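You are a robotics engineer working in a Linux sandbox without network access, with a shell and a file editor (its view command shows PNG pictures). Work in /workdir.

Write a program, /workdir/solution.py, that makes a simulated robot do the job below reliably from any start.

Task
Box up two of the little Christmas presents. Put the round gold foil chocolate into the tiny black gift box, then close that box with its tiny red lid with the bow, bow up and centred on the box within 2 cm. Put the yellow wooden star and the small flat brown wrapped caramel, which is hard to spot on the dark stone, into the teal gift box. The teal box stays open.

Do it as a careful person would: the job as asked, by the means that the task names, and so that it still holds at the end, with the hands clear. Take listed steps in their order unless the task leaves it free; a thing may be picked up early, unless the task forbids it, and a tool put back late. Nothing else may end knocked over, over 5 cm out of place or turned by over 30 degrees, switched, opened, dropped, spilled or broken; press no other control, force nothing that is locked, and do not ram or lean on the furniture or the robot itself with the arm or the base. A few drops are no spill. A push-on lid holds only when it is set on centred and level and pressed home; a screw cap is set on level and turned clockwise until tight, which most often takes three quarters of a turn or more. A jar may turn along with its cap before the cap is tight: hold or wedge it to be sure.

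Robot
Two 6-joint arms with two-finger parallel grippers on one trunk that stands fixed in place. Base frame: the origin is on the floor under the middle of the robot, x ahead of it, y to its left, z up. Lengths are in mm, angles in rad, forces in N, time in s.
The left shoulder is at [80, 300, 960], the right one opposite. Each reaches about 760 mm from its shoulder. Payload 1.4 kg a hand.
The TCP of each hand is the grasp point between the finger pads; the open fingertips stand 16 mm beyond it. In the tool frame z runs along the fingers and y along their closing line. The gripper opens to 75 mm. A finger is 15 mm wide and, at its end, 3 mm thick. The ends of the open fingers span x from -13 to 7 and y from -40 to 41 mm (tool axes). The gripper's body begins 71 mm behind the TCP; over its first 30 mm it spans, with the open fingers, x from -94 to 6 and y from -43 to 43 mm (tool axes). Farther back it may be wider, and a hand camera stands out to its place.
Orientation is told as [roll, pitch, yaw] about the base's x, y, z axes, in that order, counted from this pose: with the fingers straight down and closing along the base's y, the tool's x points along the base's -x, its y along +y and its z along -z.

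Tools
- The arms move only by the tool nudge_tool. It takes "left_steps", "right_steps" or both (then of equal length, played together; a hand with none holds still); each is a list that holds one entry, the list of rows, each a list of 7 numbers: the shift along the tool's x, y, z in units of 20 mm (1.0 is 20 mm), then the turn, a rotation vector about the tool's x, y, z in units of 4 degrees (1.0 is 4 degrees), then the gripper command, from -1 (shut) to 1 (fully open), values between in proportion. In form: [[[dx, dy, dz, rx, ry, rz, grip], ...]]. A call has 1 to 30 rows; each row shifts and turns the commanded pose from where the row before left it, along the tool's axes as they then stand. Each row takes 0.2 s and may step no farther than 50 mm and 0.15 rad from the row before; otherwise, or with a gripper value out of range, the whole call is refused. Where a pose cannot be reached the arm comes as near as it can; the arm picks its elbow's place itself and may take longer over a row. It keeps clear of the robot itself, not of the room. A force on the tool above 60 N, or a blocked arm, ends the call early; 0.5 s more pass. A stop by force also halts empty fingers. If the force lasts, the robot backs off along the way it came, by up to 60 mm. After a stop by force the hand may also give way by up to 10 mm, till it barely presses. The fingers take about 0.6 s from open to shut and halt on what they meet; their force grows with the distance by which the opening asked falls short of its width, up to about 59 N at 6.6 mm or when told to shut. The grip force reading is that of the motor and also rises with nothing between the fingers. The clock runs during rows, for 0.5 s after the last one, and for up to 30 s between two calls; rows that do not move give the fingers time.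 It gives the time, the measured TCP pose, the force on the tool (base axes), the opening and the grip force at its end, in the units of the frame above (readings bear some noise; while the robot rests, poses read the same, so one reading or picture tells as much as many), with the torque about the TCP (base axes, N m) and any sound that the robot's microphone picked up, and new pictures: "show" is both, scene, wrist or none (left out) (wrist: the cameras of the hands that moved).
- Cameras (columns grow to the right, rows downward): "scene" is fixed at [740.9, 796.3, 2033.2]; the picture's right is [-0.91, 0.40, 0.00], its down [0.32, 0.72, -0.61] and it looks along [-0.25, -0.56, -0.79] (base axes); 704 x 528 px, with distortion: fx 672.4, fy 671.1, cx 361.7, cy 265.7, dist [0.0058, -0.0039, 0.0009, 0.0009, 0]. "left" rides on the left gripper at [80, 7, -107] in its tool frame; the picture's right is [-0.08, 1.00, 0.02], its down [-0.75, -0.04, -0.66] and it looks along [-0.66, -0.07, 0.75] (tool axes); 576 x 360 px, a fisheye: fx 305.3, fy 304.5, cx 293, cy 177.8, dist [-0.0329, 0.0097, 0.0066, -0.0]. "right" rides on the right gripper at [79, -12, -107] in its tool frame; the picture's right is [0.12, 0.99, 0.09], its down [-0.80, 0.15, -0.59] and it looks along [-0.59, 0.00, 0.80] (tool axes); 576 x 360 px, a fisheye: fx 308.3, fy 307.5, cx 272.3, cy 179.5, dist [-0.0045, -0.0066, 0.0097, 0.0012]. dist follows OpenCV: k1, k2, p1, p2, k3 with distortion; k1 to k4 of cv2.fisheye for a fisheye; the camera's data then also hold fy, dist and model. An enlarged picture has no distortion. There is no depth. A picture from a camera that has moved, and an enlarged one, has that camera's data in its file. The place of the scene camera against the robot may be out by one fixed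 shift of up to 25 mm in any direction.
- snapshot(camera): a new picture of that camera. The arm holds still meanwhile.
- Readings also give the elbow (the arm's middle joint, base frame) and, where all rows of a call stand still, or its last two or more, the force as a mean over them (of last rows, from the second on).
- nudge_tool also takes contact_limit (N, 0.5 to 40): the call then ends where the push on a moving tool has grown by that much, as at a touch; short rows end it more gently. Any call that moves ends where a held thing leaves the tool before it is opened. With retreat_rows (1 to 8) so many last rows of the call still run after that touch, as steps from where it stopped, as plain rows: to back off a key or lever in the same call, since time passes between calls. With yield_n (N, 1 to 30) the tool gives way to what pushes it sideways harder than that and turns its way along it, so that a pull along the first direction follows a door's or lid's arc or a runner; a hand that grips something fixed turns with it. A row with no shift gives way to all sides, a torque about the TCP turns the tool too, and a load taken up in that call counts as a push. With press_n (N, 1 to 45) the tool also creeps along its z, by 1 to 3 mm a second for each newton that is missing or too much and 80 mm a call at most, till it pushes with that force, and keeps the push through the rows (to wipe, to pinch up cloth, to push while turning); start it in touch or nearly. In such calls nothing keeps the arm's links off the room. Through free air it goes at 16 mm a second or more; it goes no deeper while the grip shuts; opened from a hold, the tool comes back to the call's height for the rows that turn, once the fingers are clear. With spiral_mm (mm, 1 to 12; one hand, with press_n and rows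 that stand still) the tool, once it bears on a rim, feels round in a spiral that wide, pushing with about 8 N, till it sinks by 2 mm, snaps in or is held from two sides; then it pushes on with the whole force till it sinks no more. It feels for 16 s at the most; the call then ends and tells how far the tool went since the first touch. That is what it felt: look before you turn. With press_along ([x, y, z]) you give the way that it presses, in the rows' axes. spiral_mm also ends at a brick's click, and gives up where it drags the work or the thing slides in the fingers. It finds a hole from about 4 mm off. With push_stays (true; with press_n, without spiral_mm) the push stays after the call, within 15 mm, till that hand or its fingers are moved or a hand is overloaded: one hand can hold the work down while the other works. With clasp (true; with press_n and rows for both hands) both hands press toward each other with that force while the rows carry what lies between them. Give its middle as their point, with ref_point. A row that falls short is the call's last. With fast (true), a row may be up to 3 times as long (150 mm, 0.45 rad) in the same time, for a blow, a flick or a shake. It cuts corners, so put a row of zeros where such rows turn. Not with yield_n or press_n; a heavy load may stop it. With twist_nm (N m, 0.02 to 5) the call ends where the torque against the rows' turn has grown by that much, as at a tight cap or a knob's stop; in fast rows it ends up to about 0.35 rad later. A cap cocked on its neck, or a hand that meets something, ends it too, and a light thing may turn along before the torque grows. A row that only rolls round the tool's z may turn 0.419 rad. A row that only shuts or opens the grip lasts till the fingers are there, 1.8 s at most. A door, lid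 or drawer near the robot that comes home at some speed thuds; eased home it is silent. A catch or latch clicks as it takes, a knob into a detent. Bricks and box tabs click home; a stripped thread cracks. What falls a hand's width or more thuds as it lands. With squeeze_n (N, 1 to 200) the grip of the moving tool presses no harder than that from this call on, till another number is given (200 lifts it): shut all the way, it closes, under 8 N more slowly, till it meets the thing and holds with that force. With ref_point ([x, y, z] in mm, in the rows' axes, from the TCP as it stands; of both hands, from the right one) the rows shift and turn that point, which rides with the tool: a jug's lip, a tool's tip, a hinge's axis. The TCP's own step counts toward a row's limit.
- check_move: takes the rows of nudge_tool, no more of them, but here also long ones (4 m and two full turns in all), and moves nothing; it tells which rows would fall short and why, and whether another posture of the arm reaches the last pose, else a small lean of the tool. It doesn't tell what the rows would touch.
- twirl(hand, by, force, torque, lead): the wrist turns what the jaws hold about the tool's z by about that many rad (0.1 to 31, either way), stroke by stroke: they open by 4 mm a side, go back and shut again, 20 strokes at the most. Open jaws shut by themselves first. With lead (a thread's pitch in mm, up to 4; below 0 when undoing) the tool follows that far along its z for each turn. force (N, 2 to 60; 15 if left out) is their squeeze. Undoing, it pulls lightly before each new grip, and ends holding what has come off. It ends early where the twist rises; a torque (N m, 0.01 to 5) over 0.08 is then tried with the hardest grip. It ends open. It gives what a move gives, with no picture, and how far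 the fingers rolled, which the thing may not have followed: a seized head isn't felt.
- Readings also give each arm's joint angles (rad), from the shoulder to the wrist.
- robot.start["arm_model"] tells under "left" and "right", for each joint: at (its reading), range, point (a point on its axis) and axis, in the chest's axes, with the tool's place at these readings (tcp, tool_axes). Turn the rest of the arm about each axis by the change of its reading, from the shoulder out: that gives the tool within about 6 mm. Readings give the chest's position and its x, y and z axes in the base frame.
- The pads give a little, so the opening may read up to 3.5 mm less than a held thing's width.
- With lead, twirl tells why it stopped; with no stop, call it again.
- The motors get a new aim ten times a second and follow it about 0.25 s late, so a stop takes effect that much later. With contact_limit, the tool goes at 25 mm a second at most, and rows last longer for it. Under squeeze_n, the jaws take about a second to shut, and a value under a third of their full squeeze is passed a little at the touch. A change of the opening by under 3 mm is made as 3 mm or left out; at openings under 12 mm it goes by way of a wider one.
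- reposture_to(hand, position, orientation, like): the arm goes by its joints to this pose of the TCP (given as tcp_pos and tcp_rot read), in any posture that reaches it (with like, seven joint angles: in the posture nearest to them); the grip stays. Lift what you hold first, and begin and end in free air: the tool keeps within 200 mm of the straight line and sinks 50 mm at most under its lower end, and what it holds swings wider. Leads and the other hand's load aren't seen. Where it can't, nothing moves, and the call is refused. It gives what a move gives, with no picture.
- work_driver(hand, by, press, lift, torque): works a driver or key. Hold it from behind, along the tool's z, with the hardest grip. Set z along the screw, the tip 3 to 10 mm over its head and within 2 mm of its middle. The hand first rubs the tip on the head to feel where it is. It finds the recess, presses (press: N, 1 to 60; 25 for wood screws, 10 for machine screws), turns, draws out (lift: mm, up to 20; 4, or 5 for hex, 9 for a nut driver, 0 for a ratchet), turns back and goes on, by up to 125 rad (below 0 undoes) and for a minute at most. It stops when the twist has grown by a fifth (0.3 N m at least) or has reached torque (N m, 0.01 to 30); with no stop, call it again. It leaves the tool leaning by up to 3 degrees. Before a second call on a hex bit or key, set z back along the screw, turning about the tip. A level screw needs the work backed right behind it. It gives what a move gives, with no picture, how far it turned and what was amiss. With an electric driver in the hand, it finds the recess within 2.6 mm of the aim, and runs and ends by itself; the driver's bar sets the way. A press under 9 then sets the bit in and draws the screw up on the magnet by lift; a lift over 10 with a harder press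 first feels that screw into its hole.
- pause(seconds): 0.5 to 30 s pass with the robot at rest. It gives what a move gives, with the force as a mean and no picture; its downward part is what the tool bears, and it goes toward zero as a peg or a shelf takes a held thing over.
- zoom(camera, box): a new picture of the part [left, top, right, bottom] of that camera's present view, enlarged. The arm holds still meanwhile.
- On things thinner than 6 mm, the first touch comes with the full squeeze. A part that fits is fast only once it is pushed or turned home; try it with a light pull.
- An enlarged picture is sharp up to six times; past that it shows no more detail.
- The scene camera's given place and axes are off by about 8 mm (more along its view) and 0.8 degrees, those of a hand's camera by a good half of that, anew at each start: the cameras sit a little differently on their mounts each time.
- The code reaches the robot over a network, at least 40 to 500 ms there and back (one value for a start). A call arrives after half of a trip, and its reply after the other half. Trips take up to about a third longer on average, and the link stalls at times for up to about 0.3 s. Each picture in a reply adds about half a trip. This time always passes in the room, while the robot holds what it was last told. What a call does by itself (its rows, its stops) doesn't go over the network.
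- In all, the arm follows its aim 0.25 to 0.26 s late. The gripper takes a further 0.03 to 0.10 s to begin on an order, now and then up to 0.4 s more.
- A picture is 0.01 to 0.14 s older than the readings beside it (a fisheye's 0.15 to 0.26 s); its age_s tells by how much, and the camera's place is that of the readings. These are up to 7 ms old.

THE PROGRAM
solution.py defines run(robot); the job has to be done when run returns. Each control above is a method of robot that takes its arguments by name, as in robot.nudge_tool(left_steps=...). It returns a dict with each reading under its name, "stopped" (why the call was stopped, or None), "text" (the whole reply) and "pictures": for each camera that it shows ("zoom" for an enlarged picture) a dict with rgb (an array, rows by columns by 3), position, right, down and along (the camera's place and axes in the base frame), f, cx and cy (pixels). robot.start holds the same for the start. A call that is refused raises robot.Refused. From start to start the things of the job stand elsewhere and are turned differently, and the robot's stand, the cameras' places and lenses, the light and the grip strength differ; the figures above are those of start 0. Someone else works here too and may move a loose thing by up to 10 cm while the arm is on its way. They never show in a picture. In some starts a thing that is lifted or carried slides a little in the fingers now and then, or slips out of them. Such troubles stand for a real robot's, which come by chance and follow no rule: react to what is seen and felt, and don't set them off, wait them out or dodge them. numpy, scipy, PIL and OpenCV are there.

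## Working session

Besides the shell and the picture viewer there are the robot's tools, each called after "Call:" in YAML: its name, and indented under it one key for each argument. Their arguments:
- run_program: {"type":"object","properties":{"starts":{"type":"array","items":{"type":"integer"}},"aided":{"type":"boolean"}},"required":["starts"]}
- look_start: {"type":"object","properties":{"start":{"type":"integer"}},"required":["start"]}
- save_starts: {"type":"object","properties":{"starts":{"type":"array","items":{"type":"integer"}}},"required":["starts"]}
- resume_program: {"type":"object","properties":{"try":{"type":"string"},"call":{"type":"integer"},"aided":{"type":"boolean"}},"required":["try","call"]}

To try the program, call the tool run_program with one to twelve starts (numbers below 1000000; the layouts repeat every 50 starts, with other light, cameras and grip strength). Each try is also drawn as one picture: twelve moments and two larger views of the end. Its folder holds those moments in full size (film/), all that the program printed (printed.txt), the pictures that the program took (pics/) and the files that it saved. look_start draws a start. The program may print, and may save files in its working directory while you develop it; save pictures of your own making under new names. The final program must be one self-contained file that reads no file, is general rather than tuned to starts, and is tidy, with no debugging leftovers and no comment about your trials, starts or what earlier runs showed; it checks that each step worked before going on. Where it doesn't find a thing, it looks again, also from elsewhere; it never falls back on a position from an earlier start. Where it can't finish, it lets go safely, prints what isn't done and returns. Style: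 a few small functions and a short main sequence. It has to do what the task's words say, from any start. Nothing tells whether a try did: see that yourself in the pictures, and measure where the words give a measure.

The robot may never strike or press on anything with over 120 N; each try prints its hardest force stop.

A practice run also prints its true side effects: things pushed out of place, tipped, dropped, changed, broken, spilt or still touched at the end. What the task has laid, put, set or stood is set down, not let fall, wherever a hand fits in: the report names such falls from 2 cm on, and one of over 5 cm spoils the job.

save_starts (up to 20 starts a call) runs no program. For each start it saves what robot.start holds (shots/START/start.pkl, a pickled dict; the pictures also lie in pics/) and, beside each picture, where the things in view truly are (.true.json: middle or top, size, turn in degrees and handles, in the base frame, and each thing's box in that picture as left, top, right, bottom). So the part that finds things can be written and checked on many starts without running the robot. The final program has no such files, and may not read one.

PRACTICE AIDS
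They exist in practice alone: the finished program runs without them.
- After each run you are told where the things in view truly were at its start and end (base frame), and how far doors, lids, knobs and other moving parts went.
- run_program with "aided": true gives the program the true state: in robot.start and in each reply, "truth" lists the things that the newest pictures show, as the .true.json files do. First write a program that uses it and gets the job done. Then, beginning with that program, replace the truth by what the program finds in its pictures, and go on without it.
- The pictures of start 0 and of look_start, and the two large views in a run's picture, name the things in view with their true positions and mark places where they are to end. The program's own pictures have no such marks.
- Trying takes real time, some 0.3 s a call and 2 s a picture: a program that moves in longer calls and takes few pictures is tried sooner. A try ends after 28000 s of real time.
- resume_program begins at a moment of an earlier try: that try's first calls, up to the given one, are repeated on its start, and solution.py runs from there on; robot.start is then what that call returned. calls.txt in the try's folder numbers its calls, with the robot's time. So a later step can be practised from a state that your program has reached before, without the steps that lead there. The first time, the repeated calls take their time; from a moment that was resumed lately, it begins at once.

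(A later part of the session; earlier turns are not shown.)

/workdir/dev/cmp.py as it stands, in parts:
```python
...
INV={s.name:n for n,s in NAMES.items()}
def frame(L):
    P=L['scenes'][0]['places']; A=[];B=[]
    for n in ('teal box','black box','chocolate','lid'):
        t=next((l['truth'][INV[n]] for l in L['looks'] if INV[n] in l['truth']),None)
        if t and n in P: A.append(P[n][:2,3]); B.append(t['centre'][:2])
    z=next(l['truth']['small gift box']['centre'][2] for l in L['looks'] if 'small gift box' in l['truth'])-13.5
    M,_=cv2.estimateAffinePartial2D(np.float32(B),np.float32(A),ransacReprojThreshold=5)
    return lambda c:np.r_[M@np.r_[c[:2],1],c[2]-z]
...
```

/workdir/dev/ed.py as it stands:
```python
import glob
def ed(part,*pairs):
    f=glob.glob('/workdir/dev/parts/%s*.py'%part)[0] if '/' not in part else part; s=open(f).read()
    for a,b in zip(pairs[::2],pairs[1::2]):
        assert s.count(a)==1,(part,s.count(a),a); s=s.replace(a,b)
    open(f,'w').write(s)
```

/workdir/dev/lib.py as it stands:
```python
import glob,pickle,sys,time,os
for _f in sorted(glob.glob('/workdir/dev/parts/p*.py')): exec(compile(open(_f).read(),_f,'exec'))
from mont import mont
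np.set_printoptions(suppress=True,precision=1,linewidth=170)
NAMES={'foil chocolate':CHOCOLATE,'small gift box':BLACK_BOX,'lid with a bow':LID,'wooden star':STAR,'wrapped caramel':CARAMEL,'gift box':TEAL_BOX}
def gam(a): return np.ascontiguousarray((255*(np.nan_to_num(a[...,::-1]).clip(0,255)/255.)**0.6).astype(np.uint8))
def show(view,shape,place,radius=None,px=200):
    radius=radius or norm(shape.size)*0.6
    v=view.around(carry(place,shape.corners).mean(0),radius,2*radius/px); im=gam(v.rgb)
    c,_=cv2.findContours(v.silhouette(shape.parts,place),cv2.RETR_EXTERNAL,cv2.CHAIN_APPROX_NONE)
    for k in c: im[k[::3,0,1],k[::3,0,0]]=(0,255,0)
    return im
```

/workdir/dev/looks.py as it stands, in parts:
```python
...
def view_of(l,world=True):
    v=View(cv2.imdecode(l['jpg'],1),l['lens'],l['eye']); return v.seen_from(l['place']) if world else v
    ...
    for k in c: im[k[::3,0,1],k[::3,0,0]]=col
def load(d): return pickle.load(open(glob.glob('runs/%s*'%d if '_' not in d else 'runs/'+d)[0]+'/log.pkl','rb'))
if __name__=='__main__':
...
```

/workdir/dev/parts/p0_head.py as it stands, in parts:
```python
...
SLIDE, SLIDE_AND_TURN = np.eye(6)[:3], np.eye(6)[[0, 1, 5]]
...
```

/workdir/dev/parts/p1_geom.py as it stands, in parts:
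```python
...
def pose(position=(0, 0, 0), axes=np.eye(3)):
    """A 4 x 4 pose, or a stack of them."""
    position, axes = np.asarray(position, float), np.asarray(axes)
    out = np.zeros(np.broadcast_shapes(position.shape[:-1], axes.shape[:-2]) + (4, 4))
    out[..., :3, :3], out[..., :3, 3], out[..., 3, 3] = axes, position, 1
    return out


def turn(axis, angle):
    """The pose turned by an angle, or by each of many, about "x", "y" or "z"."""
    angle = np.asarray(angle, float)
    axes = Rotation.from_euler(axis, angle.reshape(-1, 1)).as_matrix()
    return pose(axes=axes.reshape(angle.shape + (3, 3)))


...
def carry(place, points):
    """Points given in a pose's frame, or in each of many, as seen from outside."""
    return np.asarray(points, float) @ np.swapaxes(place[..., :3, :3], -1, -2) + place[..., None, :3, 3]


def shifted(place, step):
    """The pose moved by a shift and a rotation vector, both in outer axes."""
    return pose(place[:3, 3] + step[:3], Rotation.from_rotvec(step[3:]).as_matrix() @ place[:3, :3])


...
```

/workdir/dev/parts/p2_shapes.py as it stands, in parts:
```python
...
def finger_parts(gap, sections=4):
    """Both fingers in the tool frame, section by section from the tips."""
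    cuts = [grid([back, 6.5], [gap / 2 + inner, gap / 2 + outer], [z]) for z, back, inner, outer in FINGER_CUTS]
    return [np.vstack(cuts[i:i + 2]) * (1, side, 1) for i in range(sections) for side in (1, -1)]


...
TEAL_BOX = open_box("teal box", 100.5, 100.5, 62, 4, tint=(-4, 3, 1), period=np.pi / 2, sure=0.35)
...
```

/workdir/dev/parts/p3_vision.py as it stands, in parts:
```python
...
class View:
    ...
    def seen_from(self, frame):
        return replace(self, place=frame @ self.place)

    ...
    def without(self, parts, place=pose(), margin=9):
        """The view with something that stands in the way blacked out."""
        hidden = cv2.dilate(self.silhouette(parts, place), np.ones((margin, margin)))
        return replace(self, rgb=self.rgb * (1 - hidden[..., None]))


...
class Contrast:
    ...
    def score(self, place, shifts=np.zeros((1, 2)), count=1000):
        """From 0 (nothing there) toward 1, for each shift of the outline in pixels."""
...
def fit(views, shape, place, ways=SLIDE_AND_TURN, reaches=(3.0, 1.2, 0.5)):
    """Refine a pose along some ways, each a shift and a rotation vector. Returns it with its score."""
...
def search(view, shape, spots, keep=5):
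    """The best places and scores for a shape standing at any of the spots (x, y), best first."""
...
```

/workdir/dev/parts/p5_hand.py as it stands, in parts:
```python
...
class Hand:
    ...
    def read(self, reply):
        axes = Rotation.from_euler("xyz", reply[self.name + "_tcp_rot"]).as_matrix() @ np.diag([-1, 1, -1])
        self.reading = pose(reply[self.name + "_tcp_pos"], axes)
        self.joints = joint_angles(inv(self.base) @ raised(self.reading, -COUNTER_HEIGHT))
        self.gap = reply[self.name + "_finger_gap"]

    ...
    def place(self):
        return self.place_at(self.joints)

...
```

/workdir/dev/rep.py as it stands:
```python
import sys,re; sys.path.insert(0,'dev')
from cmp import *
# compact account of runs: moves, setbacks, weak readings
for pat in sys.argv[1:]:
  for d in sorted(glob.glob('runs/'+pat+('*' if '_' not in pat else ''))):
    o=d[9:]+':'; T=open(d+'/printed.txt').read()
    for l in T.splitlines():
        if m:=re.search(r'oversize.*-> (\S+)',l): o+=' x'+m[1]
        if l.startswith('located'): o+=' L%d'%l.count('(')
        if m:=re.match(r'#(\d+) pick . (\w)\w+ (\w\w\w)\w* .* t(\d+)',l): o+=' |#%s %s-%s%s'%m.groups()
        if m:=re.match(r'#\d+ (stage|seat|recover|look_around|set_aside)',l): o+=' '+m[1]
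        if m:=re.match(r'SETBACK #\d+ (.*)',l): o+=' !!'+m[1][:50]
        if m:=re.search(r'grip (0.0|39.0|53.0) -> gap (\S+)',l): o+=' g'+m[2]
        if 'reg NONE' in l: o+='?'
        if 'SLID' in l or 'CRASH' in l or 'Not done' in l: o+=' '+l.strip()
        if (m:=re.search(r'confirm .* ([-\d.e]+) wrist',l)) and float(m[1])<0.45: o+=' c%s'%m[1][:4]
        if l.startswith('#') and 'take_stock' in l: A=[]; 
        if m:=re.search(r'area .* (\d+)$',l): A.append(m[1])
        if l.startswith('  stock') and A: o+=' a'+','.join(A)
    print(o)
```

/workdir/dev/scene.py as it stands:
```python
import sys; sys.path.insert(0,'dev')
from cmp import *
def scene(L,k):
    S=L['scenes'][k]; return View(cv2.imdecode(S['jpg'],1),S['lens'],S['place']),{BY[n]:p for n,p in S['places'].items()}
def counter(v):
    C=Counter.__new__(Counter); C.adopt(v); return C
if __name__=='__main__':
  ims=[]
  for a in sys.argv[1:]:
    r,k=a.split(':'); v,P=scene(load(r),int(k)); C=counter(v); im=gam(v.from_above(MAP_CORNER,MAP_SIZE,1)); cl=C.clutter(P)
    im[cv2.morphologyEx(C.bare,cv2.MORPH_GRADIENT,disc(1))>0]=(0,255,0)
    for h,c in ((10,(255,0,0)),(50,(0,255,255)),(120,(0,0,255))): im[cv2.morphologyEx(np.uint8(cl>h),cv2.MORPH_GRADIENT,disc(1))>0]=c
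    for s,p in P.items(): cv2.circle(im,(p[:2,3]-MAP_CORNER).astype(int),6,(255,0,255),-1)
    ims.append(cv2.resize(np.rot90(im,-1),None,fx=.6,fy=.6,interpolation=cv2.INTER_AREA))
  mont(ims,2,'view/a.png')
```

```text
truly, parts that move: top kitchen chest drawer slides from 0 (shut) to 585 (open) mm: 0 at the start, 0 to 0 on the way, 0 at the end; second kitchen chest drawer slides from 0 (shut) to 585 (open) mm: 0 at the start, 0 to 0 on the way, 0 at the end
                                                                                                                                                                                                                                                                                                                                                                                                                                                                                                                                                                                                                                                                                                                                                                                                                                                                                                                                                                                                                                                                                                                                                                                                                                                                                                                                                                                                                                                                                                                                                                                                                                                                                                                                                                                                                                                                                                                                                                                                       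                                                                                                                                                                                                                                                                                                                                                                                                                                                                                                                                                                           real 404 s cpu 45

start 8: the program ran to its end; ended at 497 s after 352 calls; force stops 0; side effects: none; picture: runs/023_start8/film.png
truly, at the start (base frame, mm): foil chocolate middle [501.0, -145.0, 916.0], turned -64.0 degrees; small gift box middle [496.0, -301.0, 921.0], turned 163.0 degrees; lid with a bow middle [485.0, 329.0, 917.0], turned -137.0 degrees; wooden star middle [423.0, -242.0, 915.0], turned 37.0 degrees; gift box middle [494.0, 214.0, 938.0], turned -21.0 degrees; wrapped caramel middle [427.0, 77.0, 917.0], turned 1.0 degrees; front packing tape middle [624.0, -326.0, 992.0], turned -89.0 degrees; marker pen middle [677.0, -127.0, 916.0], turned -99.0 degrees; mug middle [600.0, 328.0, 956.0], turned -165.0 degrees; top kitchen chest drawer middle [629.0, -29.0, 775.0], slid to 0.0 (shut 0.0, open 585.0); box lid middle [470.0, -646.0, 928.0], turned -135.0 degrees; marker cap middle [729.0, -136.0, 915.0], turned -99.0 degrees
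truly, at the end (base frame, mm): foil chocolate middle [497.0, -299.0, 920.0], turned -11.0 degrees; small gift box middle [497.0, -299.0, 921.0], turned 162.0 degrees; lid with a bow middle [500.0, -300.0, 942.0], turned 162.0 degrees; wooden star middle [549.0, 232.0, 919.0], turned 41.0 degrees; gift box middle [547.0, 231.0, 938.0], turned -19.0 degrees; wrapped caramel middle [553.0, 227.0, 937.0], turned 140.0 degrees; box lid middle [470.0, -646.0, 928.0], turned -135.0 degrees; mug middle [600.0, 328.0, 956.0], turned -165.0 degrees; front packing tape middle [624.0, -326.0, 992.0], turned -89.0 degrees
truly, parts that move: top kitchen chest drawer slides from 0 (shut) to 585 (open) mm: 0 at the start, 0 to 0 on the way, 0 at the end; second kitchen chest drawer slides from 0 (shut) to 585 (open) mm: 0 at the start, 0 to 0 on the way, 0 at the end
                                                                                                                                                                                                                                                                                                                                                                                                                                                                                                                                                                                                                                                                                                                                                                                                                                                                                                                                                                                                                                                                                                                                                                                                                                                                                                                                                                                                                                                                                                                                                                                      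                                                                                                                                                                                                                                                                                                                                                                                                                                                                                                                                                                                                                                                                                                                                                                                                                                                                                                                                                   #186 the black box is not where it was;  real 638 s cpu 77

start 9: the program ran to its end; ended at 395 s after 247 calls; force stops 0; side effects: none; picture: runs/023_start9/film.png
truly, at the start (base frame, mm): foil chocolate middle [530.0, -28.0, 925.0], turned -8.0 degrees; small gift box middle [525.0, -146.0, 930.0], turned 61.0 degrees; lid with a bow middle [615.0, -416.0, 926.0], turned 40.0 degrees; wooden star middle [638.0, 358.0, 924.0], turned -129.0 degrees; gift box middle [606.0, 216.0, 947.0], turned 13.0 degrees; wrapped caramel middle [514.0, 62.0, 926.0], turned 105.0 degrees; front packing tape middle [758.0, -312.0, 1001.0], turned -89.0 degrees; mug middle [760.0, 285.0, 966.0], turned -129.0 degrees; box lid middle [590.0, -685.0, 937.0], turned -97.0 degrees; marker pen middle [811.0, -112.0, 925.0], turned -99.0 degrees
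truly, at the end (base frame, mm): foil chocolate middle [529.0, -147.0, 929.0], turned -52.0 degrees; small gift box middle [527.0, -147.0, 930.0], turned 61.0 degrees; lid with a bow middle [528.0, -147.0, 951.0], turned 61.0 degrees; wooden star middle [610.0, 209.0, 928.0], turned -146.0 degrees; gift box middle [606.0, 216.0, 947.0], turned 13.0 degrees; wrapped caramel middle [609.0, 214.0, 946.0], turned 77.0 degrees; box lid middle [590.0, -685.0, 937.0], turned -97.0 degrees
truly, parts that move: top kitchen chest drawer slides from 0 (shut) to 585 (open) mm: 0 at the start, 0 to 0 on the way, 0 at the end; second kitchen chest drawer slides from 0 (shut) to 585 (open) mm: 0 at the start, 0 to 0 on the way, 0 at the end
                                                                                                                                                                                                                                                                                                                                                                                                                                                                                                                                                                                                                                                                                                                                                                                                                                                                                                                                                                                                                                                                                                                                                                                                                                                                                                                                                                                                                                                                                                                                                                                                                                                                                                                          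                                                                                                                                                                                                                                                                                                                                                                                                                                                                                                                                                                                                                                                                                                                                                                                                                                                        real 449 s cpu 49

start 32: the program ran to its end; ended at 303 s after 227 calls; force stops 0; side effects: none; picture: runs/023_start32/film.png
truly, at the start (base frame, mm): foil chocolate middle [592.0, -282.0, 911.0], turned 142.0 degrees; small gift box middle [529.0, -304.0, 916.0], turned -27.0 degrees; lid with a bow middle [466.0, -254.0, 912.0], turned -137.0 degrees; wooden star middle [574.0, 267.0, 910.0], turned -137.0 degrees; gift box middle [489.0, 115.0, 933.0], turned -103.0 degrees; wrapped caramel middle [480.0, -38.0, 912.0], turned -59.0 degrees; mug middle [773.0, 186.0, 952.0], turned -98.0 degrees; front packing tape middle [675.0, -393.0, 987.0], turned -93.0 degrees; marker pen middle [745.0, -199.0, 911.0], turned -103.0 degrees
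truly, at the end (base frame, mm): foil chocolate middle [534.0, -306.0, 915.0], turned 81.0 degrees; small gift box middle [529.0, -304.0, 916.0], turned -27.0 degrees; lid with a bow middle [530.0, -304.0, 937.0], turned 153.0 degrees; wooden star middle [491.0, 114.0, 914.0], turned -146.0 degrees; gift box middle [488.0, 115.0, 933.0], turned -103.0 degrees; wrapped caramel middle [488.0, 118.0, 932.0], turned -38.0 degrees
truly, parts that move: top kitchen chest drawer slides from 0 (shut) to 585 (open) mm: 0 at the start, 0 to 0 on the way, 0 at the end; second kitchen chest drawer slides from 0 (shut) to 585 (open) mm: 0 at the start, 0 to 0 on the way, 0 at the end
                                                                                                                                                                                                                                                                                                                                                                                                                                                                                                                                                                                                                                                                                                                                                                                                                                                                                                                                                                                                                                                                                                                                                                                                                                                                                                                                                                                                                                                                                                                                                                                                                                                                                                                                                                                   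                                                                                                                                                                                                                                                                                                                                                                                                                                                                                                                                                                                                                                                                                                                                                                                               real 410 s cpu 52

start 37: the program ran to its end; ended at 287 s after 207 calls; force stops 0; side effects: none; picture: runs/023_start37/film.png
truly, at the start (base frame, mm): foil chocolate middle [580.0, -157.0, 928.0], turned -144.0 degrees; small gift box middle [433.0, -46.0, 933.0], turned -46.0 degrees; lid with a bow middle [434.0, -398.0, 929.0], turned 54.0 degrees; wooden star middle [429.0, 345.0, 927.0], turned 165.0 degrees; gift box middle [630.0, 166.0, 950.0], turned 3.0 degrees; wrapped caramel middle [420.0, 34.0, 929.0], turned 164.0 degrees; front packing tape middle [643.0, -286.0, 1004.0], turned -89.0 degrees; box lid middle [509.0, -669.0, 940.0], turned -95.0 degrees; top kitchen chest drawer middle [651.0, 11.0, 787.0], slid to 0.0 (shut 0.0, open 585.0); mug middle [723.0, 313.0, 969.0], turned -78.0 degrees; marker pen middle [699.0, -87.0, 928.0], turned -99.0 degrees
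truly, at the end (base frame, mm): foil chocolate middle [435.0, -47.0, 932.0], turned -110.0 degrees; small gift box middle [433.0, -46.0, 933.0], turned -46.0 degrees; lid with a bow middle [433.0, -46.0, 954.0], turned 134.0 degrees; wooden star middle [633.0, 158.0, 931.0], turned -156.0 degrees; gift box middle [629.0, 164.0, 950.0], turned 2.0 degrees; wrapped caramel middle [637.0, 165.0, 949.0], turned -115.0 degrees; box lid middle [509.0, -669.0, 940.0], turned -95.0 degrees; front packing tape middle [643.0, -286.0, 1004.0], turned -89.0 degrees
truly, parts that move: top kitchen chest drawer slides from 0 (shut) to 585 (open) mm: 0 at the start, 0 to 0 on the way, 0 at the end; second kitchen chest drawer slides from 0 (shut) to 585 (open) mm: 0 at the start, 0 to 0 on the way, 0 at the end
                                                                                                                                                                                                                                                                                                                                                                                                                                                                                                                                                                                                                                                                                                                                                                                                                                                                                                                                                                                                                                                                                                                                                                                                                                                                                                                                                                                                                                                                                                                                                                                                                                                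                                                                                                                                                                                                                                                                                                                                                                                                                                                                                                                                                                                                                                                                                                                                                                                                                                                                                                                                  real 343 s cpu 45
```

```bash
cd /workdir && python dev/rep.py 023; cat dev/moves.py; python dev/moves.py 023_start1 023_start5 023_start6 023_start8 | cut -c1-170
```

```text
start0: L6 L6 L6 x1 |#36 r-cho22 c0.40 g21.4 seat a159 |#84 l-lid20 g39.1 stage a166 |#122 r-lid20 g40.5 seat |#171 r-sta28 g43.5 stage |#213 l-sta29 g43.0 seat?? SLID star [2.4 0.  2.1]? a1495 |#258 l-car41 g27.6 seat??? a80,761 Not done: the star is not in the teal box.
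start1: L6 L6 L6 x1.01 |#38 r-cho50 g22.8 seat a340 |#88 r-lid52 g38.4 stage a351 |#128 r-lid41 g52.6 seat SLID lid [1.5 0.  1.5] |#177 l-sta28 g43.7 stage |#215 l-sta52? g44.1 seat????? a990 |#262 l-car35 g28.3 seat???? a192,664 Not done: the star is not in the teal box.
start32: L6 L6 L6 x0.994 |#35 r-cho22 g22.4 seat a322 |#83 r-lid20 g38.9 seat |#133 l-sta28 g42.2 seat a758 |#178 r-car41 g28.2 seat??? a83,504 Not done: the star is not in the teal box.
start37: L6 L6 L6 x1.08 |#36 r-cho28 g22.4 seat a103 |#80 r-lid20 g51.8 seat |#127 l-sta28 g42.6 seat??? a1330 |#166 l-car37 g27.5 seat??? a249,751
start4: L6 L6 L6 x1.04 |#38 r-cho20 g22.6 seat a229 |#85 r-lid28 g38.5 seat |#134 l-sta29 g44.2 seat??? a1770 |#177 l-car35 g27.6 seat??? a737,1697
start5: L6 L6 L6 x1.02 |#38 r-cho48 !!the right hand does not line up recover |#73 r-cho49 g0.0 !!the fingers do not feel the chocolate recover |#104 r-cho51 !!the fingers do not get down beside the chocolate recover |#132 r-cho48 !!the right hand does not line up recover |#167 r-cho48 g0.0 !!the fingers do not feel the chocolate recover |#197 r-cho48 c0.41 !!the right hand does not line up recover |#233 r-cho55 g0.0 !!the fingers do not feel the chocolate recover |#263 r-sta46 g43.7 stage !!the star has left the fingers recover |#297 r-sta46 g43.7 stage !!the star has left the fingers recover |#330 r-sta46 g43.7 stage |#374 l-sta36 g44.9 seat??? !!the left arm stopped: out of reach recover a1580 |#421 l-car28 c0.44 c0.38 g29.6 seat??? a560,721 Not done: the chocolate is not in the black box. Not done: the lid is not on the black box.
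start6: L5 L5 L5 x0.999 |#36 r-cho28 g22.4 seat a264 |#82 l-lid41 g39.1 seat |#125 r-sta20 g43.5 stage |#169 l-sta46 g40.1 !!the star has left the fingers recover |#200 l-sta29 g41.1 seat???? a1599 |#241 l-car46 g29.6 seat? a592,784
start7: L6 L6 L6 x1.02 |#37 r-cho41 g22.6 seat a288 |#79 r-lid41 g53.0 seat |#126 l-sta41 g43.7 seat??? a403 |#170 l-car20 g28.6 seat??? a0,522 Not done: the star is not in the teal box.
start8: L6 L6 L6 x1.02 |#37 r-cho20 g22.4 seat a156 |#84 l-lid35? g38.8 stage a157 |#121 r-lid20 g38.8 seat c0.36 a0 |#166 r-lid20 g39.1 seat !!the black box is not where it was c0.14 recover set_aside stage |#219 r-sta20 g42.6 stage |#262 l-sta20 g43.7 seat a802 |#303 l-car20 g23.2 seat a26,2056 Not done: the chocolate is not in the black box. Not done: the star is not in the teal box.
start9: L6 L6 L6 x1.03 |#43 r-cho28 g22.0 seat a251 |#91 r-lid35 g52.2 seat |#141 l-sta41 g42.0 seat a601 |#192 l-car35 g29.0 seat??? a0,1587 Not done: the star is not in the teal box.
import sys; sys.path.insert(0,'dev')
from cmp import *
# events from truth: things that move while not held, jumps of the load in the hand
for r in sys.argv[1:]:
    L=load(r); F=frame(L); last={}; e0=None; print('==',r); K=L['looks']
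    for i,l in enumerate(K):
        for n,sh in NAMES.items():
            t=l['truth'].get(n)
            if not t: continue
            c=F(t['centre'])
            if l['load']==sh.name:
                e=carry(inv(l['place']),[c])[0]
                if K[i-1]['load']!=sh.name: d=e-carry(l['hold'],[[0,0,sh.size[2]/2]])[0]; norm(d)>3 and print(i,'grip',sh.name,d,'gap %.0f tilt %d'%(l['gap'],t['tilt']))
                elif norm(e-e0)>2.5 and norm(e0)<50: print(i,l['tag'],'SLIDE',sh.name,e-e0,'gap %.0f tilt %d'%(l['gap'],t['tilt']))
                e0=e; last.pop(n,None)
            else:
                if n in last and norm(c-last[n][1])>3.5: print(last[n][0],'..',i,l['tag'],'MOVED',sh.name,c-last[n][1],'tilt',t['tilt'])
                last[n]=(i,c)
== 023_start1
40 grip star [ 3.   1.1 -1.8] gap 44 tilt 3
49 grip star [ 2.5  1.3 -3.3] gap 44 tilt 3
52 seat SLIDE star [-2.2  9.  14.6] gap 44 tilt 19
53 seat SLIDE star [-2.9  2.6  4.2] gap 44 tilt 19
54 .. 55 pick MOVED teal box [11.1 -0.   0. ] tilt 0
61 seat SLIDE caramel [-4.6  6.4 11.1] gap 28 tilt 34
62 seat SLIDE caramel [-2.1  2.6  7.2] gap 28 tilt 33
== 023_start5
21 .. 22 pick MOVED chocolate [12.9  1.   0. ] tilt 0
24 .. 25 touch_down MOVED chocolate [ 8.9 -1.   0. ] tilt 0
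38 .. 39 touch_down MOVED chocolate [4.9 4.  0. ] tilt 0
39 .. 40 pick MOVED chocolate [7.9 5.9 0. ] tilt 0
52 .. 53 touch_down MOVED chocolate [ 4. -2.  0.] tilt 0
53 .. 54 pick MOVED chocolate [ 8.9 -3.9  0. ] tilt 0
59 grip star [30.4  6.7 18.1] gap 11 tilt 0
65 grip star [21.3  6.3 23. ] gap 15 tilt 0
71 grip star [ 1.2  2.  -2.3] gap 44 tilt 4
74 stage SLIDE star [ 2.3 -0.1  2.7] gap 44 tilt 1
79 grip star [ 0.4 -3.5 -0.2] gap 45 tilt 3
80 seat SLIDE star [ 2.3 -3.3 -4. ] gap 45 tilt 37
87 grip caramel [-6.   0.7  2.1] gap 30 tilt 1
88 seat SLIDE caramel [ 1.8 -4.4 -2.7] gap 30 tilt 35
== 023_start6
31 grip star [-2.1  5.4  0.8] gap 44 tilt 3
40 grip star [25.7 -7.5 23.7] gap 0 tilt 0
45 grip star [0.8 3.  0.2] gap 41 tilt 4
46 seat SLIDE star [ 3.3 -8.2 -5.4] gap 41 tilt 24
47 seat SLIDE star [-3.   8.9  7.8] gap 41 tilt 22
54 grip caramel [-3.4  0.7  2.2] gap 30 tilt 4
55 seat SLIDE caramel [-2.4 -3.8 -2.6] gap 30 tilt 7
56 seat SLIDE caramel [2.1 3.8 3.3] gap 30 tilt 5
== 023_start8
4 .. 5  MOVED teal box [54.  15.5  0. ] tilt 0
20 grip lid [-0.6 -2.9  1.1] gap 39 tilt 5
48 grip star [-3.1  5.3  1.4] gap 43 tilt 4
56 grip star [-1.  -0.4 -4. ] gap 44 tilt 4
57 seat SLIDE star [3.5 0.4 2.8] gap 44 tilt 10
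65 grip caramel [-2.  -4.3  0.9] gap 23 tilt 5
```

```bash
cd /workdir && sed -n '/pick/,/#12[0-9] /p' runs/023_start5/printed.txt | grep -v search | cut -c1-150 | head -75
```

```text
#38 pick . right chocolate [-7.0 0.2 29.1 y116 t48] 23
      look8 [659.2 -172.4 93.4 y132 t53] reg 98 [-1.7 -6.6 -0.8]
    confirm chocolate 0.6 wrist 0.78
      look9 [671.0 -161.2 67.2 y133 t51] reg 91 [0.3 0.2 0.2]
      look10 [666.8 -156.8 60.9 y137 t50] reg 88 [-0.7  2.6  0.3]
      look11 [658.2 -166.7 39.1 y153 t48] reg 86 [ 1.5  0.5 -0.1]
      look12 [650.2 -166.2 29.0 y156 t48] reg 77 [-0.   0.3 -0.3]
      look13 [639.6 -168.2 42.1 y161 t49] reg 92 [-0.  0.  0.]
      look14 [639.8 -168.3 43.9 y161 t49] reg 93 [0.3 0.2 0.2]
      look15 [617.4 -169.1 29.2 y170 t49] reg 79 [ 0.3 -0.4  0.2]
      look16 [616.3 -169.5 28.9 y171 t49] reg 79 [0.1 0.4 0. ]
    confirm chocolate 0.743 wrist 0.70
SETBACK #59 the right hand does not line up
Setback: the right hand does not line up
#59 recover .
    grip 89.9 -> gap 74.9 force 0.0 [165.7 454.3 96.0 y-123 t1]
    grip 52.8 -> gap 53.0 force 0.1 [614.9 -165.7 33.6 y171 t50]
#63 take_stock .
  stock teal box[701.6 132.2 0.0 y4 t0] star[551.6 -257.1 0.0 y64 t0] lid[496.6 238.2 0.0 y63 t0] black box[702.1 -371.9 0.0 y146 t0] chocolate[673.2 
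    plan_move (left right) . . chocolate black box . -> (right [-7.4 -0.0 24.2 y-145 t49] 23 None)
#73 pick . right chocolate [-7.4 -0.0 24.2 y-145 t49] 23
      look17 [661.6 -162.9 84.5 y-140 t54] reg 100 [-1.9  1.3 -1.1]
    confirm chocolate 0.629 wrist 0.73
      look18 [668.2 -160.2 64.8 y-140 t53] reg 115 [0.2 0.1 0.4]
      look19 [665.2 -159.3 35.2 y-122 t50] reg 89 [-0.8  2.3 -0.2]
      look20 [667.4 -164.7 45.2 y-117 t51] reg 99 [-0.2 -0.1 -0.1]
    confirm chocolate 0.565 wrist 0.73
#84 touch_down . right [666.8 -164.9 24.2 y-116 t49]
      look21 [667.5 -165.1 30.7 y-115 t50] reg 83 [-0.2  0.1  1.1]
    grip 0.0 -> gap 0.0 force 12.5 [667.0 -165.3 27.3 y-115 t50]
SETBACK #90 the fingers do not feel the chocolate
Setback: the fingers do not feel the chocolate
#90 recover .
    grip 89.9 -> gap 74.9 force 0.0 [165.7 454.3 96.0 y-123 t1]
    grip 15.0 -> gap 14.8 force 0.0 [667.0 -165.3 27.3 y-115 t50]
#94 take_stock .
  stock teal box[701.7 132.1 0.0 y4 t0] star[551.5 -257.0 0.0 y64 t0] lid[496.6 238.3 0.0 y62 t0] black box[702.3 -371.9 0.0 y147 t0] chocolate[673.2 
    plan_move (left right) . . chocolate black box . -> (right [-7.3 1.1 28.8 y111 t51] 23 None)
#104 pick . right chocolate [-7.3 1.1 28.8 y111 t51] 23
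      look22 [665.4 -172.3 90.9 y138 t57] reg 90 [ 0.6 -6.  -0.2]
    confirm chocolate 0.601 wrist 0.22
      look23 [667.5 -163.9 67.9 y139 t55] reg 99 [ 0.6 -0.8  0.3]
      look24 [679.2 -160.4 51.9 y123 t54] reg 82 [-0.6 -0.1 -0.1]
    confirm chocolate 0.554 wrist 0.67
#113 touch_down . right [678.5 -161.5 28.8 y133 t51]
      look25 [684.0 -156.6 41.5 y132 t54] reg 81 [-0.3  3.   1. ]
SETBACK #118 the fingers do not get down beside the chocolate
Setback: the fingers do not get down beside the chocolate
#118 recover .
    grip 89.9 -> gap 74.9 force 0.1 [165.7 454.3 96.0 y-123 t1]
    grip 52.8 -> gap 53.0 force 0.2 [680.6 -158.4 36.7 y132 t53]
#122 take_stock .
#132 pick . right chocolate [-6.7 -2.0 29.1 y-101 t48] 23
      look26 [682.9 -168.9 89.3 y-81 t52] reg 103 [-3.3  0.6 -1.7]
    confirm chocolate 0.734 wrist 0.76
      look27 [689.8 -163.5 67.7 y-80 t51] reg 93 [-0.2  0.2  0.3]
      look28 [691.6 -161.1 58.6 y-65 t50] reg 90 [-0.7  2.2  0.1]
      look29 [680.6 -168.5 40.3 y-55 t48] reg 84 [ 0.  -0.4  0.4]
      look30 [673.8 -170.9 46.0 y-50 t49] reg 85 [ 0.2 -0.3  0.3]
      look31 [643.5 -173.9 28.5 y-40 t48] reg 70 [ 0.3 -0.9  0.8]
      look32 [625.4 -177.8 27.6 y-40 t49] reg 71 [ 0.9 -0.9  0.6]
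      look33 [619.8 -179.3 27.6 y-41 t49] reg 72 [ 0.1 -1.4  1. ]
      look34 [617.7 -180.1 27.7 y-40 t48] reg 69 [1.9 0.8 1.6]
    confirm chocolate 0.826 wrist 0.80
SETBACK #153 the right hand does not line up
Setback: the right hand does not line up
#153 recover .
    grip 89.9 -> gap 74.9 force 0.2 [165.7 454.3 96.0 y-123 t1]
    grip 52.4 -> gap 51.9 force 0.2 [621.3 -177.2 31.7 y-39 t49]
#157 take_stock .
  stock teal box[701.7 132.2 0.0 y4 t0] star[551.6 -257.0 0.0 y64 t0] lid[496.7 238.5 0.0 y63 t0] black box[702.0 -371.8 0.0 y145 t0] chocolate[694.9 
    plan_move (left right) . . chocolate black box . -> (right [-6.0 -3.7 29.1 y-86 t48] 23 None)
#167 pick . right chocolate [-6.0 -3.7 29.1 y-86 t48] 23
      look35 [682.9 -164.7 86.6 y-82 t52] reg 106 [-2.2  1.9 -3.8]
    confirm chocolate 0.648 wrist 0.76
```

```bash
cd /workdir && python - <<'E'
import sys; sys.path.insert(0,'dev')
from scene import *
np.set_printoptions(precision=2)
L=load('023_start5')
for i in list(range(8,25)): print(i,L['looks'][i]['joints'])
E
python dev/looks.py 023_start5 110 266 8 10 12 21 58 64; cp view/a.png view/b.png; python dev/scene.py 023_start5:0 023_start8:3; sed -n '/#12[0-9] pick/,/#17[0-9] /p' runs/023_start8/printed.txt | grep -A8 take_stock | cut -c1-260
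```

```text
8 [0.12 0.81 0.65 0.78 0.2  0.87]
9 [0.14 0.91 0.56 0.79 0.19 0.87]
10 [0.13 0.94 0.52 0.84 0.23 0.84]
11 [0.08 1.16 0.14 1.11 0.45 0.58]
12 [0.07 1.15 0.19 1.11 0.5  0.53]
13 [0.07 1.12 0.21 1.14 0.56 0.44]
14 [0.06 1.11 0.21 1.14 0.56 0.44]
15 [0.05 1.14 0.2  1.24 0.66 0.27]
16 [0.05 1.14 0.2  1.25 0.67 0.25]
17 [ 0.31  0.85  0.59  0.78 -0.23 -0.26]
18 [ 0.31  0.91  0.53  0.79 -0.23 -0.26]
19 [ 0.26  0.89  0.67  0.72  0.04 -0.52]
20 [ 0.23  0.87  0.68  0.71  0.13 -0.58]
21 [ 0.22  0.89  0.68  0.71  0.17 -0.62]
22 [0.11 0.81 0.7  0.67 0.27 0.75]
23 [0.12 0.86 0.68 0.67 0.26 0.76]
24 [0.18 0.86 0.74 0.61 0.01 0.97]
#157 take_stock .
    search teal box (([514.5 237.1 0.0 y69 t0] 0.509) ([530.8 282.6 0.0 y71 t0] 0.216))
    search star (([387.7 -236.4 0.0 y54 t0] 0.81) ([672.8 -248.7 0.0 y15 t0] 0.26))
    search lid (([449.4 -316.2 0.0 y146 t0] 0.586) ([739.3 143.6 0.0 y82 t0] 0.368))
      area [ 0.2 -0.7] 0
    search caramel (([396.1 85.2 0.0 y72 t0] 0.76) ([734.8 113.4 0.0 y102 t0] 0.467))
  stock teal box[514.1 237.1 0.0 y69 t0] star[387.7 -236.5 0.0 y54 t0] lid[460.5 -291.1 27.0 y146 t0] black box[460.2 -292.7 0.0 y166 t0] chocolate[458.1 -291.5 0.0 y88 t0] caramel[396.1 85.2 0.0 y72 t0]
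    plan_move (left right) . . lid black box . -> (right [4.0 -0.0 19.3 y-0 t20] 44 None)
#166 pick . right lid [4.0 -0.0 19.3 y-0 t20] 44
```

View /workdir/view/b.png

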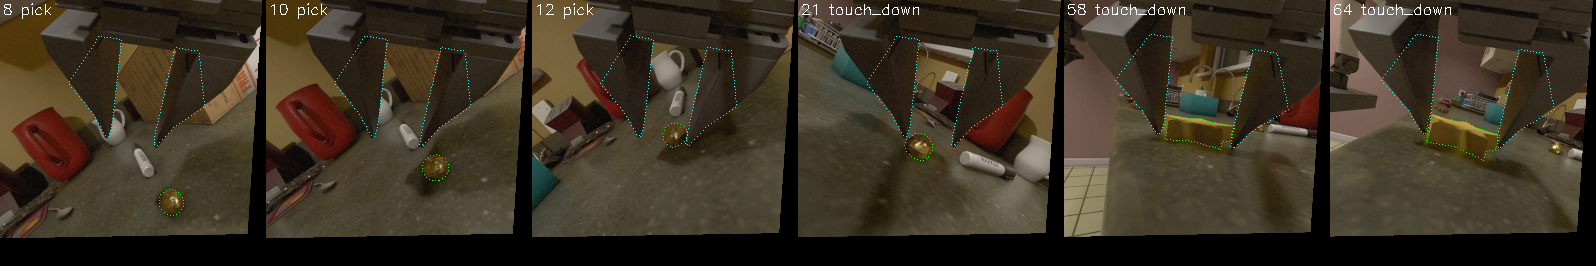

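View /workdir/view/a.png

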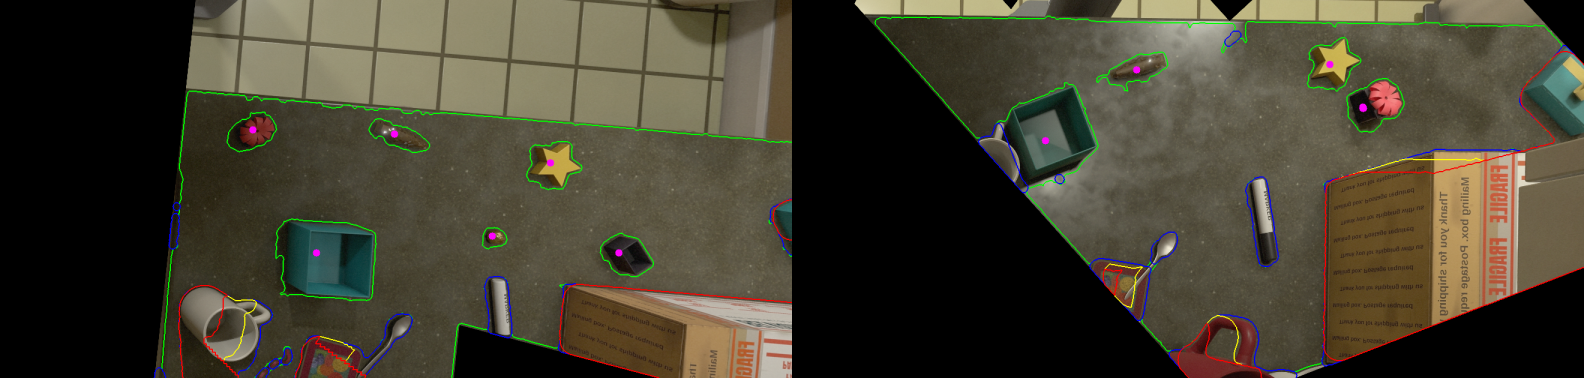

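```bash
cd /workdir && cat > dev/star2.py <<'E'
import sys,re; sys.path.insert(0,'dev')
from scene import *
for d in sorted(sum((glob.glob('runs/%s*'%p) for p in sys.argv[1:]),[])):
    L=load(d[5:]); K=L['looks']; T=open(d+'/printed.txt').read()
    for i,l in enumerate(K[:-1]):
        if l['load']=='star' and K[i-1]['load'] is None:
            p=K[i-1]; tool=inv(p['places']['star'])@p['place']
            tips=carry(turn('z',np.arange(5)*.4*np.pi),[[38,0,0],[38,0,16]]); t=carry(inv(tool),tips.reshape(-1,3)).reshape(5,2,3)
            k=np.argsort(abs(abs(t[:,0,1])-22.3))[:2]; m=t[k].mean(0)
            g=re.findall(r'pick \. (\w)\w+ star \[(\S+) (\S+) (\S+) .* t(\d+)',T[:T.index('look%d '%(i-1))])[-1]
            print(d[5:],g[0],'back %.0f z %s/%.1f t%s'%(np.hypot(float(g[1]),float(g[2])),g[3],tool[2,3],g[4]),'slant %.2f'%tool[2,1],'tip foot',m[0,::2],'top',m[1,::2],'gap %.0f'%l['gap'],'tilt',l['truth'].get('wooden star',{}).get('tilt'))
E
python dev/star2.py 022_start11 022_start2 023
```

```text
022_start11 l back 23 z 19.3/19.5 t20 slant 0.00 tip foot [12.6 16.1] top [7.1 1.1] gap 44 tilt 5
022_start2 l back 19 z 24.6/24.3 t52 slant 0.12 tip foot [11.8 24.2] top [-0.7 14.5] gap 44 tilt 2
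023_start0 r back 24 z 19.2/21.5 t28 slant -0.01 tip foot [15.9 15.9] top [8.4 1.8] gap 44 tilt 4
023_start0 l back 14 z 22.9/22.5 t29 slant -0.11 tip foot [-4.  27.6] top [-11.5  13.6] gap 43 tilt 3
023_start1 l back 32 z 19.2/19.9 t28 slant -0.00 tip foot [ 7.2 18.7] top [-0.3  4.5] gap 44 tilt 3
023_start1 l back 19 z 24.6/24.5 t52 slant -0.11 tip foot [11.7 24.6] top [-0.8 14.9] gap 44 tilt 3
023_start32 l back 14 z 19.2/19.4 t28 slant 0.00 tip foot [-5.7 24.9] top [-13.   10.7] gap 42 tilt 4
023_start37 l back 14 z 19.2/18.2 t28 slant 0.01 tip foot [-4.4 23.2] top [-12.    9.1] gap 43 tilt 6
023_start4 l back 22 z 22.9/22.0 t29 slant 0.12 tip foot [ 1.3 24.1] top [-6.1 10.1] gap 44 tilt 4
023_start5 r back 34 z 17.8/18.4 t46 slant 0.01 tip foot [11.5 14.7] top [0.  3.5] gap 11 tilt 0
023_start5 r back 26 z 21.5/22.1 t46 slant -0.12 tip foot [19.5 11.4] top [8.1 0.4] gap 15 tilt 0
023_start5 r back 34 z 17.8/18.4 t46 slant 0.01 tip foot [11.5 14.5] top [0.  3.4] gap 44 tilt 4
023_start5 l back 21 z 22.6/23.7 t36 slant 0.12 tip foot [ 6.6 24.2] top [-2.5 11.2] gap 45 tilt 3
023_start6 r back 31 z 19.3/22.0 t20 slant 0.01 tip foot [ 7.6 20.6] top [2.  5.6] gap 44 tilt 3
023_start6 l back 12 z 21.5/21.7 t46 slant 0.12 tip foot [ 2.7 28.6] top [-8.8 17.6] gap 0 tilt 0
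023_start6 l back 14 z 22.9/20.7 t29 slant 0.11 tip foot [-5.8 26.4] top [-13.2  12.3] gap 41 tilt 4
023_start7 l back 20 z 18.3/19.6 t41 slant 0.01 tip foot [ 5.8 21.1] top [-4.8  9.1] gap 44 tilt 3
023_start8 r back 23 z 19.3/22.2 t20 slant 0.01 tip foot [16.2 17.7] top [10.6  2.7] gap 43 tilt 4
023_start8 l back 23 z 19.3/17.8 t20 slant 0.01 tip foot [14.  13.8] top [ 8.4 -1.2] gap 44 tilt 4
023_start9 l back 26 z 22.1/24.4 t41 slant -0.13 tip foot [20.7 14.1] top [10.2  2.1] gap 42 tilt 1
```

```bash
cd /workdir && sed -n '/#215 pick/,$p' runs/023_start1/printed.txt | grep -v "search\|stock" | sed -n '/seat/,/release/p' | cut -c1-120; python dev/cmp.py 023_start1 star | sed -n '9,16p'; python dev/cmp.py 023_start1 caramel; python dev/looks.py 023_start1 130 320 50 52 54 60 62
```

```text
#232 seat . left teal box
    best_seat . left teal box -> [1.7 -1.0 26.6 y-15 t14]
      look50 [681.0 119.1 139.1 y134 t72] reg NONE
    confirm teal box 0.764 wrist 0.47
    best_seat . left teal box -> [1.7 -1.0 26.6 y-15 t14]
      look51 [688.3 119.9 123.8 y136 t71] reg NONE
      look52 [672.6 122.7 117.4 y137 t70] reg NONE
      look53 [686.4 122.7 110.1 y138 t69] reg NONE
      look54 [686.9 122.1 94.0 y140 t68] reg NONE
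    confirm teal box 0.703 wrist 0.16
#244 touch_down . left [692.0 120.1 54.7 y144 t66]
#248 release . left 5 84.2
#278 seat . left teal box
    best_seat . left teal box -> [10.7 -9.2 40.5 y-30 t29]
      look60 [678.9 126.2 134.4 y167 t70] reg NONE
    confirm teal box 0.788 wrist 0.61
    best_seat . left teal box -> [10.7 -9.2 40.5 y-30 t29]
      look61 [675.8 124.1 118.1 y166 t70] reg NONE
      look62 [684.2 127.5 113.0 y166 t69] reg NONE
      look63 [689.1 127.0 104.8 y166 t69] reg NONE
    confirm teal box 0.799 wrist 0.60
#288 touch_down . left [691.1 127.3 54.2 y167 t64]
#292 release . left 5 79.6
49 touch gap 44 [518.8  37.5  35.8] err [-2.6  3.5 -0.3] yaw -0 51 tilt 3
50 seat gap 44 [673.1 128.4 117.4] err [-1.4  1.9  0.1] yaw -0 52 tilt 21
51 seat gap 44 [679.9 129.3 102.4] err [-2.1  1.   0.1] yaw -0 52 tilt 20
52 seat gap 44 [663.9 132.2  96. ] err [14.9 -0.9 -2.5] yaw -0 52 tilt 19
53 seat gap 44 [677.6 132.3  88.9] err [20.3 -2.  -1.4] yaw -1 51 tilt 19
54 seat gap 44 [677.6 131.8  73. ] err [19.3 -1.5 -3.5] yaw -1 51 tilt 17
55 pick gap 42 [677.  130.3   8. ] err [14.9 -0.   3.5] yaw -1 51 tilt 0
56 pick gap 42 [677.  130.3   8. ] err [14.9 -0.   3.5] yaw -1 51 tilt 0
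58 touch gap 42 [509.5 134.3   9. ] err [-0.1  3.5  0.5] yaw 34 -39 tilt 0
59 touch gap 28 [510.  135.1  41.9] err [ 0.4  0.8 -0.4] yaw 34 -38 tilt 4
60 seat gap 28 [688.7 123.5 129.6] err [ 1.2 -1.3 -0.1] yaw -14 -90 tilt 35
61 seat gap 28 [685.5 121.4 113.2] err [14.4  1.8  0.3] yaw -15 -90 tilt 34
62 seat gap 28 [693.8 124.9 108. ] err [22.3  2.3 -0.5] yaw -15 -90 tilt 33
63 seat gap 28 [698.7 124.3  99.8] err [23.5  2.9  0.7] yaw -15 -90 tilt 33
```

View /workdir/view/a.png

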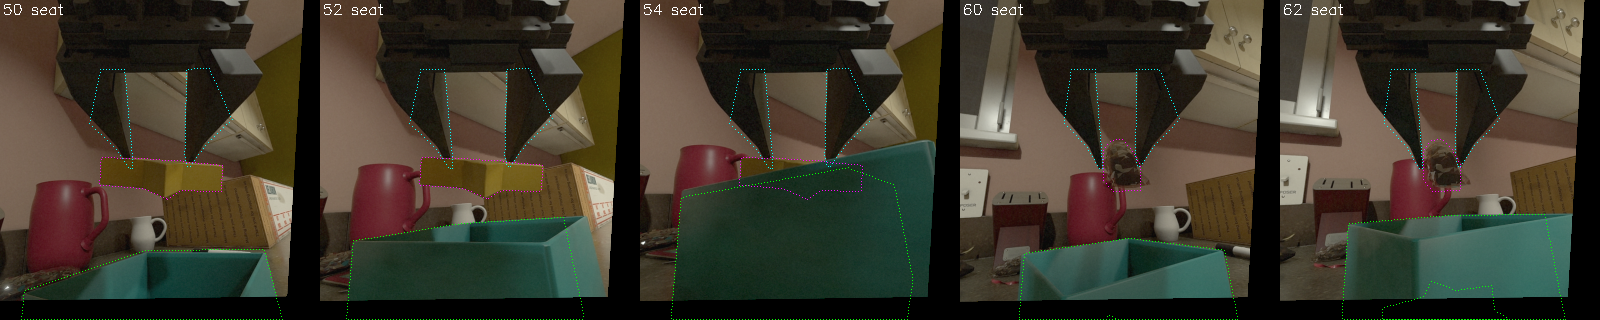

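```bash
cd /workdir && python - <<'E'
import sys; sys.path.insert(0,'dev')
from ed import ed
ed('p3','''reaches=(3.0, 1.2, 0.5)):
    """Refine a pose along some ways, each a shift and a rotation vector. Returns it with its score."""
    ways = np.asarray(ways) * np.repeat([1, 2 / norm(shape.size)], 3)
''','''reaches=(3.0, 1.2, 0.5), leash=np.inf):
    """Refine a pose along some ways, each a shift and a rotation vector. Returns it with its score."""
    ways, start = np.asarray(ways) * np.repeat([1, 2 / norm(shape.size)], 3), place[:3, 3]

    def misfit(x):
        moved = shifted(place, x @ ways)
        return (norm(moved[:3, 3] - start) / leash)**2 - np.mean([judge.score(moved) for judge in judges])
''','''minimize(lambda x: -np.mean([judge.score(shifted(place, x @ ways)) for judge in judges]), simplex[0],
                        method="Nelder-Mead", options''','''minimize(misfit, simplex[0], method="Nelder-Mead", options''')
E
cat > dev/teal2.py <<'E'
import sys,re; sys.path.insert(0,'dev')
from scene import *
from multiprocessing import Pool
def one(run):
    cv2.setNumThreads(1); rng=np.random.default_rng(0); R=[]
    L=load(run); F=frame(L); T=open('runs/%s/printed.txt'%run).read()
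    for i,l in enumerate(L['looks']):
        if l['load'] in('star','caramel') and INV[l['load']] in l['truth']:
            s=BY[l['load']]; k=max(i for i,x in enumerate(L['scenes']) if x['n']<l['n']); box=L['scenes'][k]['places']['teal box']
            c=F(l['truth'][INV[s.name]]['centre'])
            if l['tag']=='touch_down': inhand=carry(inv(l['place']),[c]); continue
            if l['tag']!='seat' or re.search(r'look%d .* reg (\S+)'%i,T)[1]!='NONE': continue
            true=pose(c-carry(l['place'],inhand)[0])@l['place']
            g=view_of(l,False).without(finger_parts(l['gap'])).without(s.parts,l['hold'],21)
            for _ in range(3):
                e=rng.normal(0,3,3); v=g.seen_from(pose(e)@true); row=[norm(e[:2])]
                for reaches,leash,thr in CFG:
                    p,sc=fit([v],TEAL_BOX,box,SLIDE,reaches,leash); row.append(norm((e+(box-p)[:3,3]*(sc>thr))[:2]))
                R.append(row)
    return np.array(R).reshape(-1,1+len(CFG))
CFG=[((6,3,1.2),np.inf,.5),((6,3,1.2),30,.5),((3,1.2),30,.5),((3,1.2),20,.5),((3,1.2),30,.65),((4,),30,.4),((4,),20,.4)]
runs=[os.path.basename(d) for d in sorted(glob.glob('runs/023*'))]+['022_start11','022_start2']
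with Pool(6) as p: R=p.map(one,runs)
for r,x in zip(runs,R):
    if len(x): print(r,len(x),x.mean(0),x.max(0))
x=np.vstack(R); print(x.mean(0),np.percentile(x,95,0))
E
python dev/teal2.py
```

```text
023_start0 18 [3.7 2.  1.6 1.7 1.7 2.5 2.6 3. ] [7.  3.5 2.6 2.7 4.6 7.  4.6 7. ]
023_start1 27 [ 4.  14.3  2.2  2.4  2.6  3.7  3.6  3.4] [ 7.  72.6  8.5  8.1  7.   7.   8.1  6.9]
023_start32 9 [3.5 1.7 1.6 1.7 1.6 1.7 2.5 2.5] [7.  3.7 3.  3.3 2.6 3.3 3.8 4.1]
023_start37 18 [3.7 2.4 2.1 2.2 2.  2.7 2.  2.5] [7.  2.8 2.6 2.6 2.6 7.  4.7 7. ]
023_start4 18 [3.7 2.2 2.2 2.2 2.3 3.7 2.6 2.8] [7. 7. 7. 7. 7. 7. 7. 7.]
023_start5 18 [3.7 3.7 3.7 3.7 3.7 3.7 3.5 3.6] [7. 7. 7. 7. 7. 7. 7. 7.]
023_start6 15 [3.5 2.  1.8 1.8 1.7 2.9 1.8 2.4] [7.  3.2 3.  3.2 2.9 7.  4.6 7. ]
023_start7 18 [3.7 3.7 3.7 3.7 3.7 3.7 3.7 3.7] [7. 7. 7. 7. 7. 7. 7. 7.]
023_start9 9 [3.5 1.  0.8 0.8 0.8 0.8 2.1 2.6] [7.  1.4 1.5 1.5 1.8 1.5 4.4 7. ]
022_start11 12 [3.3 3.2 2.8 2.8 2.5 2.8 2.6 2.3] [7.  3.7 3.8 3.8 3.7 3.8 5.3 5.7]
022_start2 21 [3.8 2.4 2.3 2.4 2.5 2.4 3.2 3.3] [7. 7. 7. 7. 7. 7. 7. 7.]
[3.7 4.3 2.4 2.4 2.4 3.  2.9 3. ] [ 7.  16.6  5.9  5.9  5.9  6.7  5.9  6.7]
```

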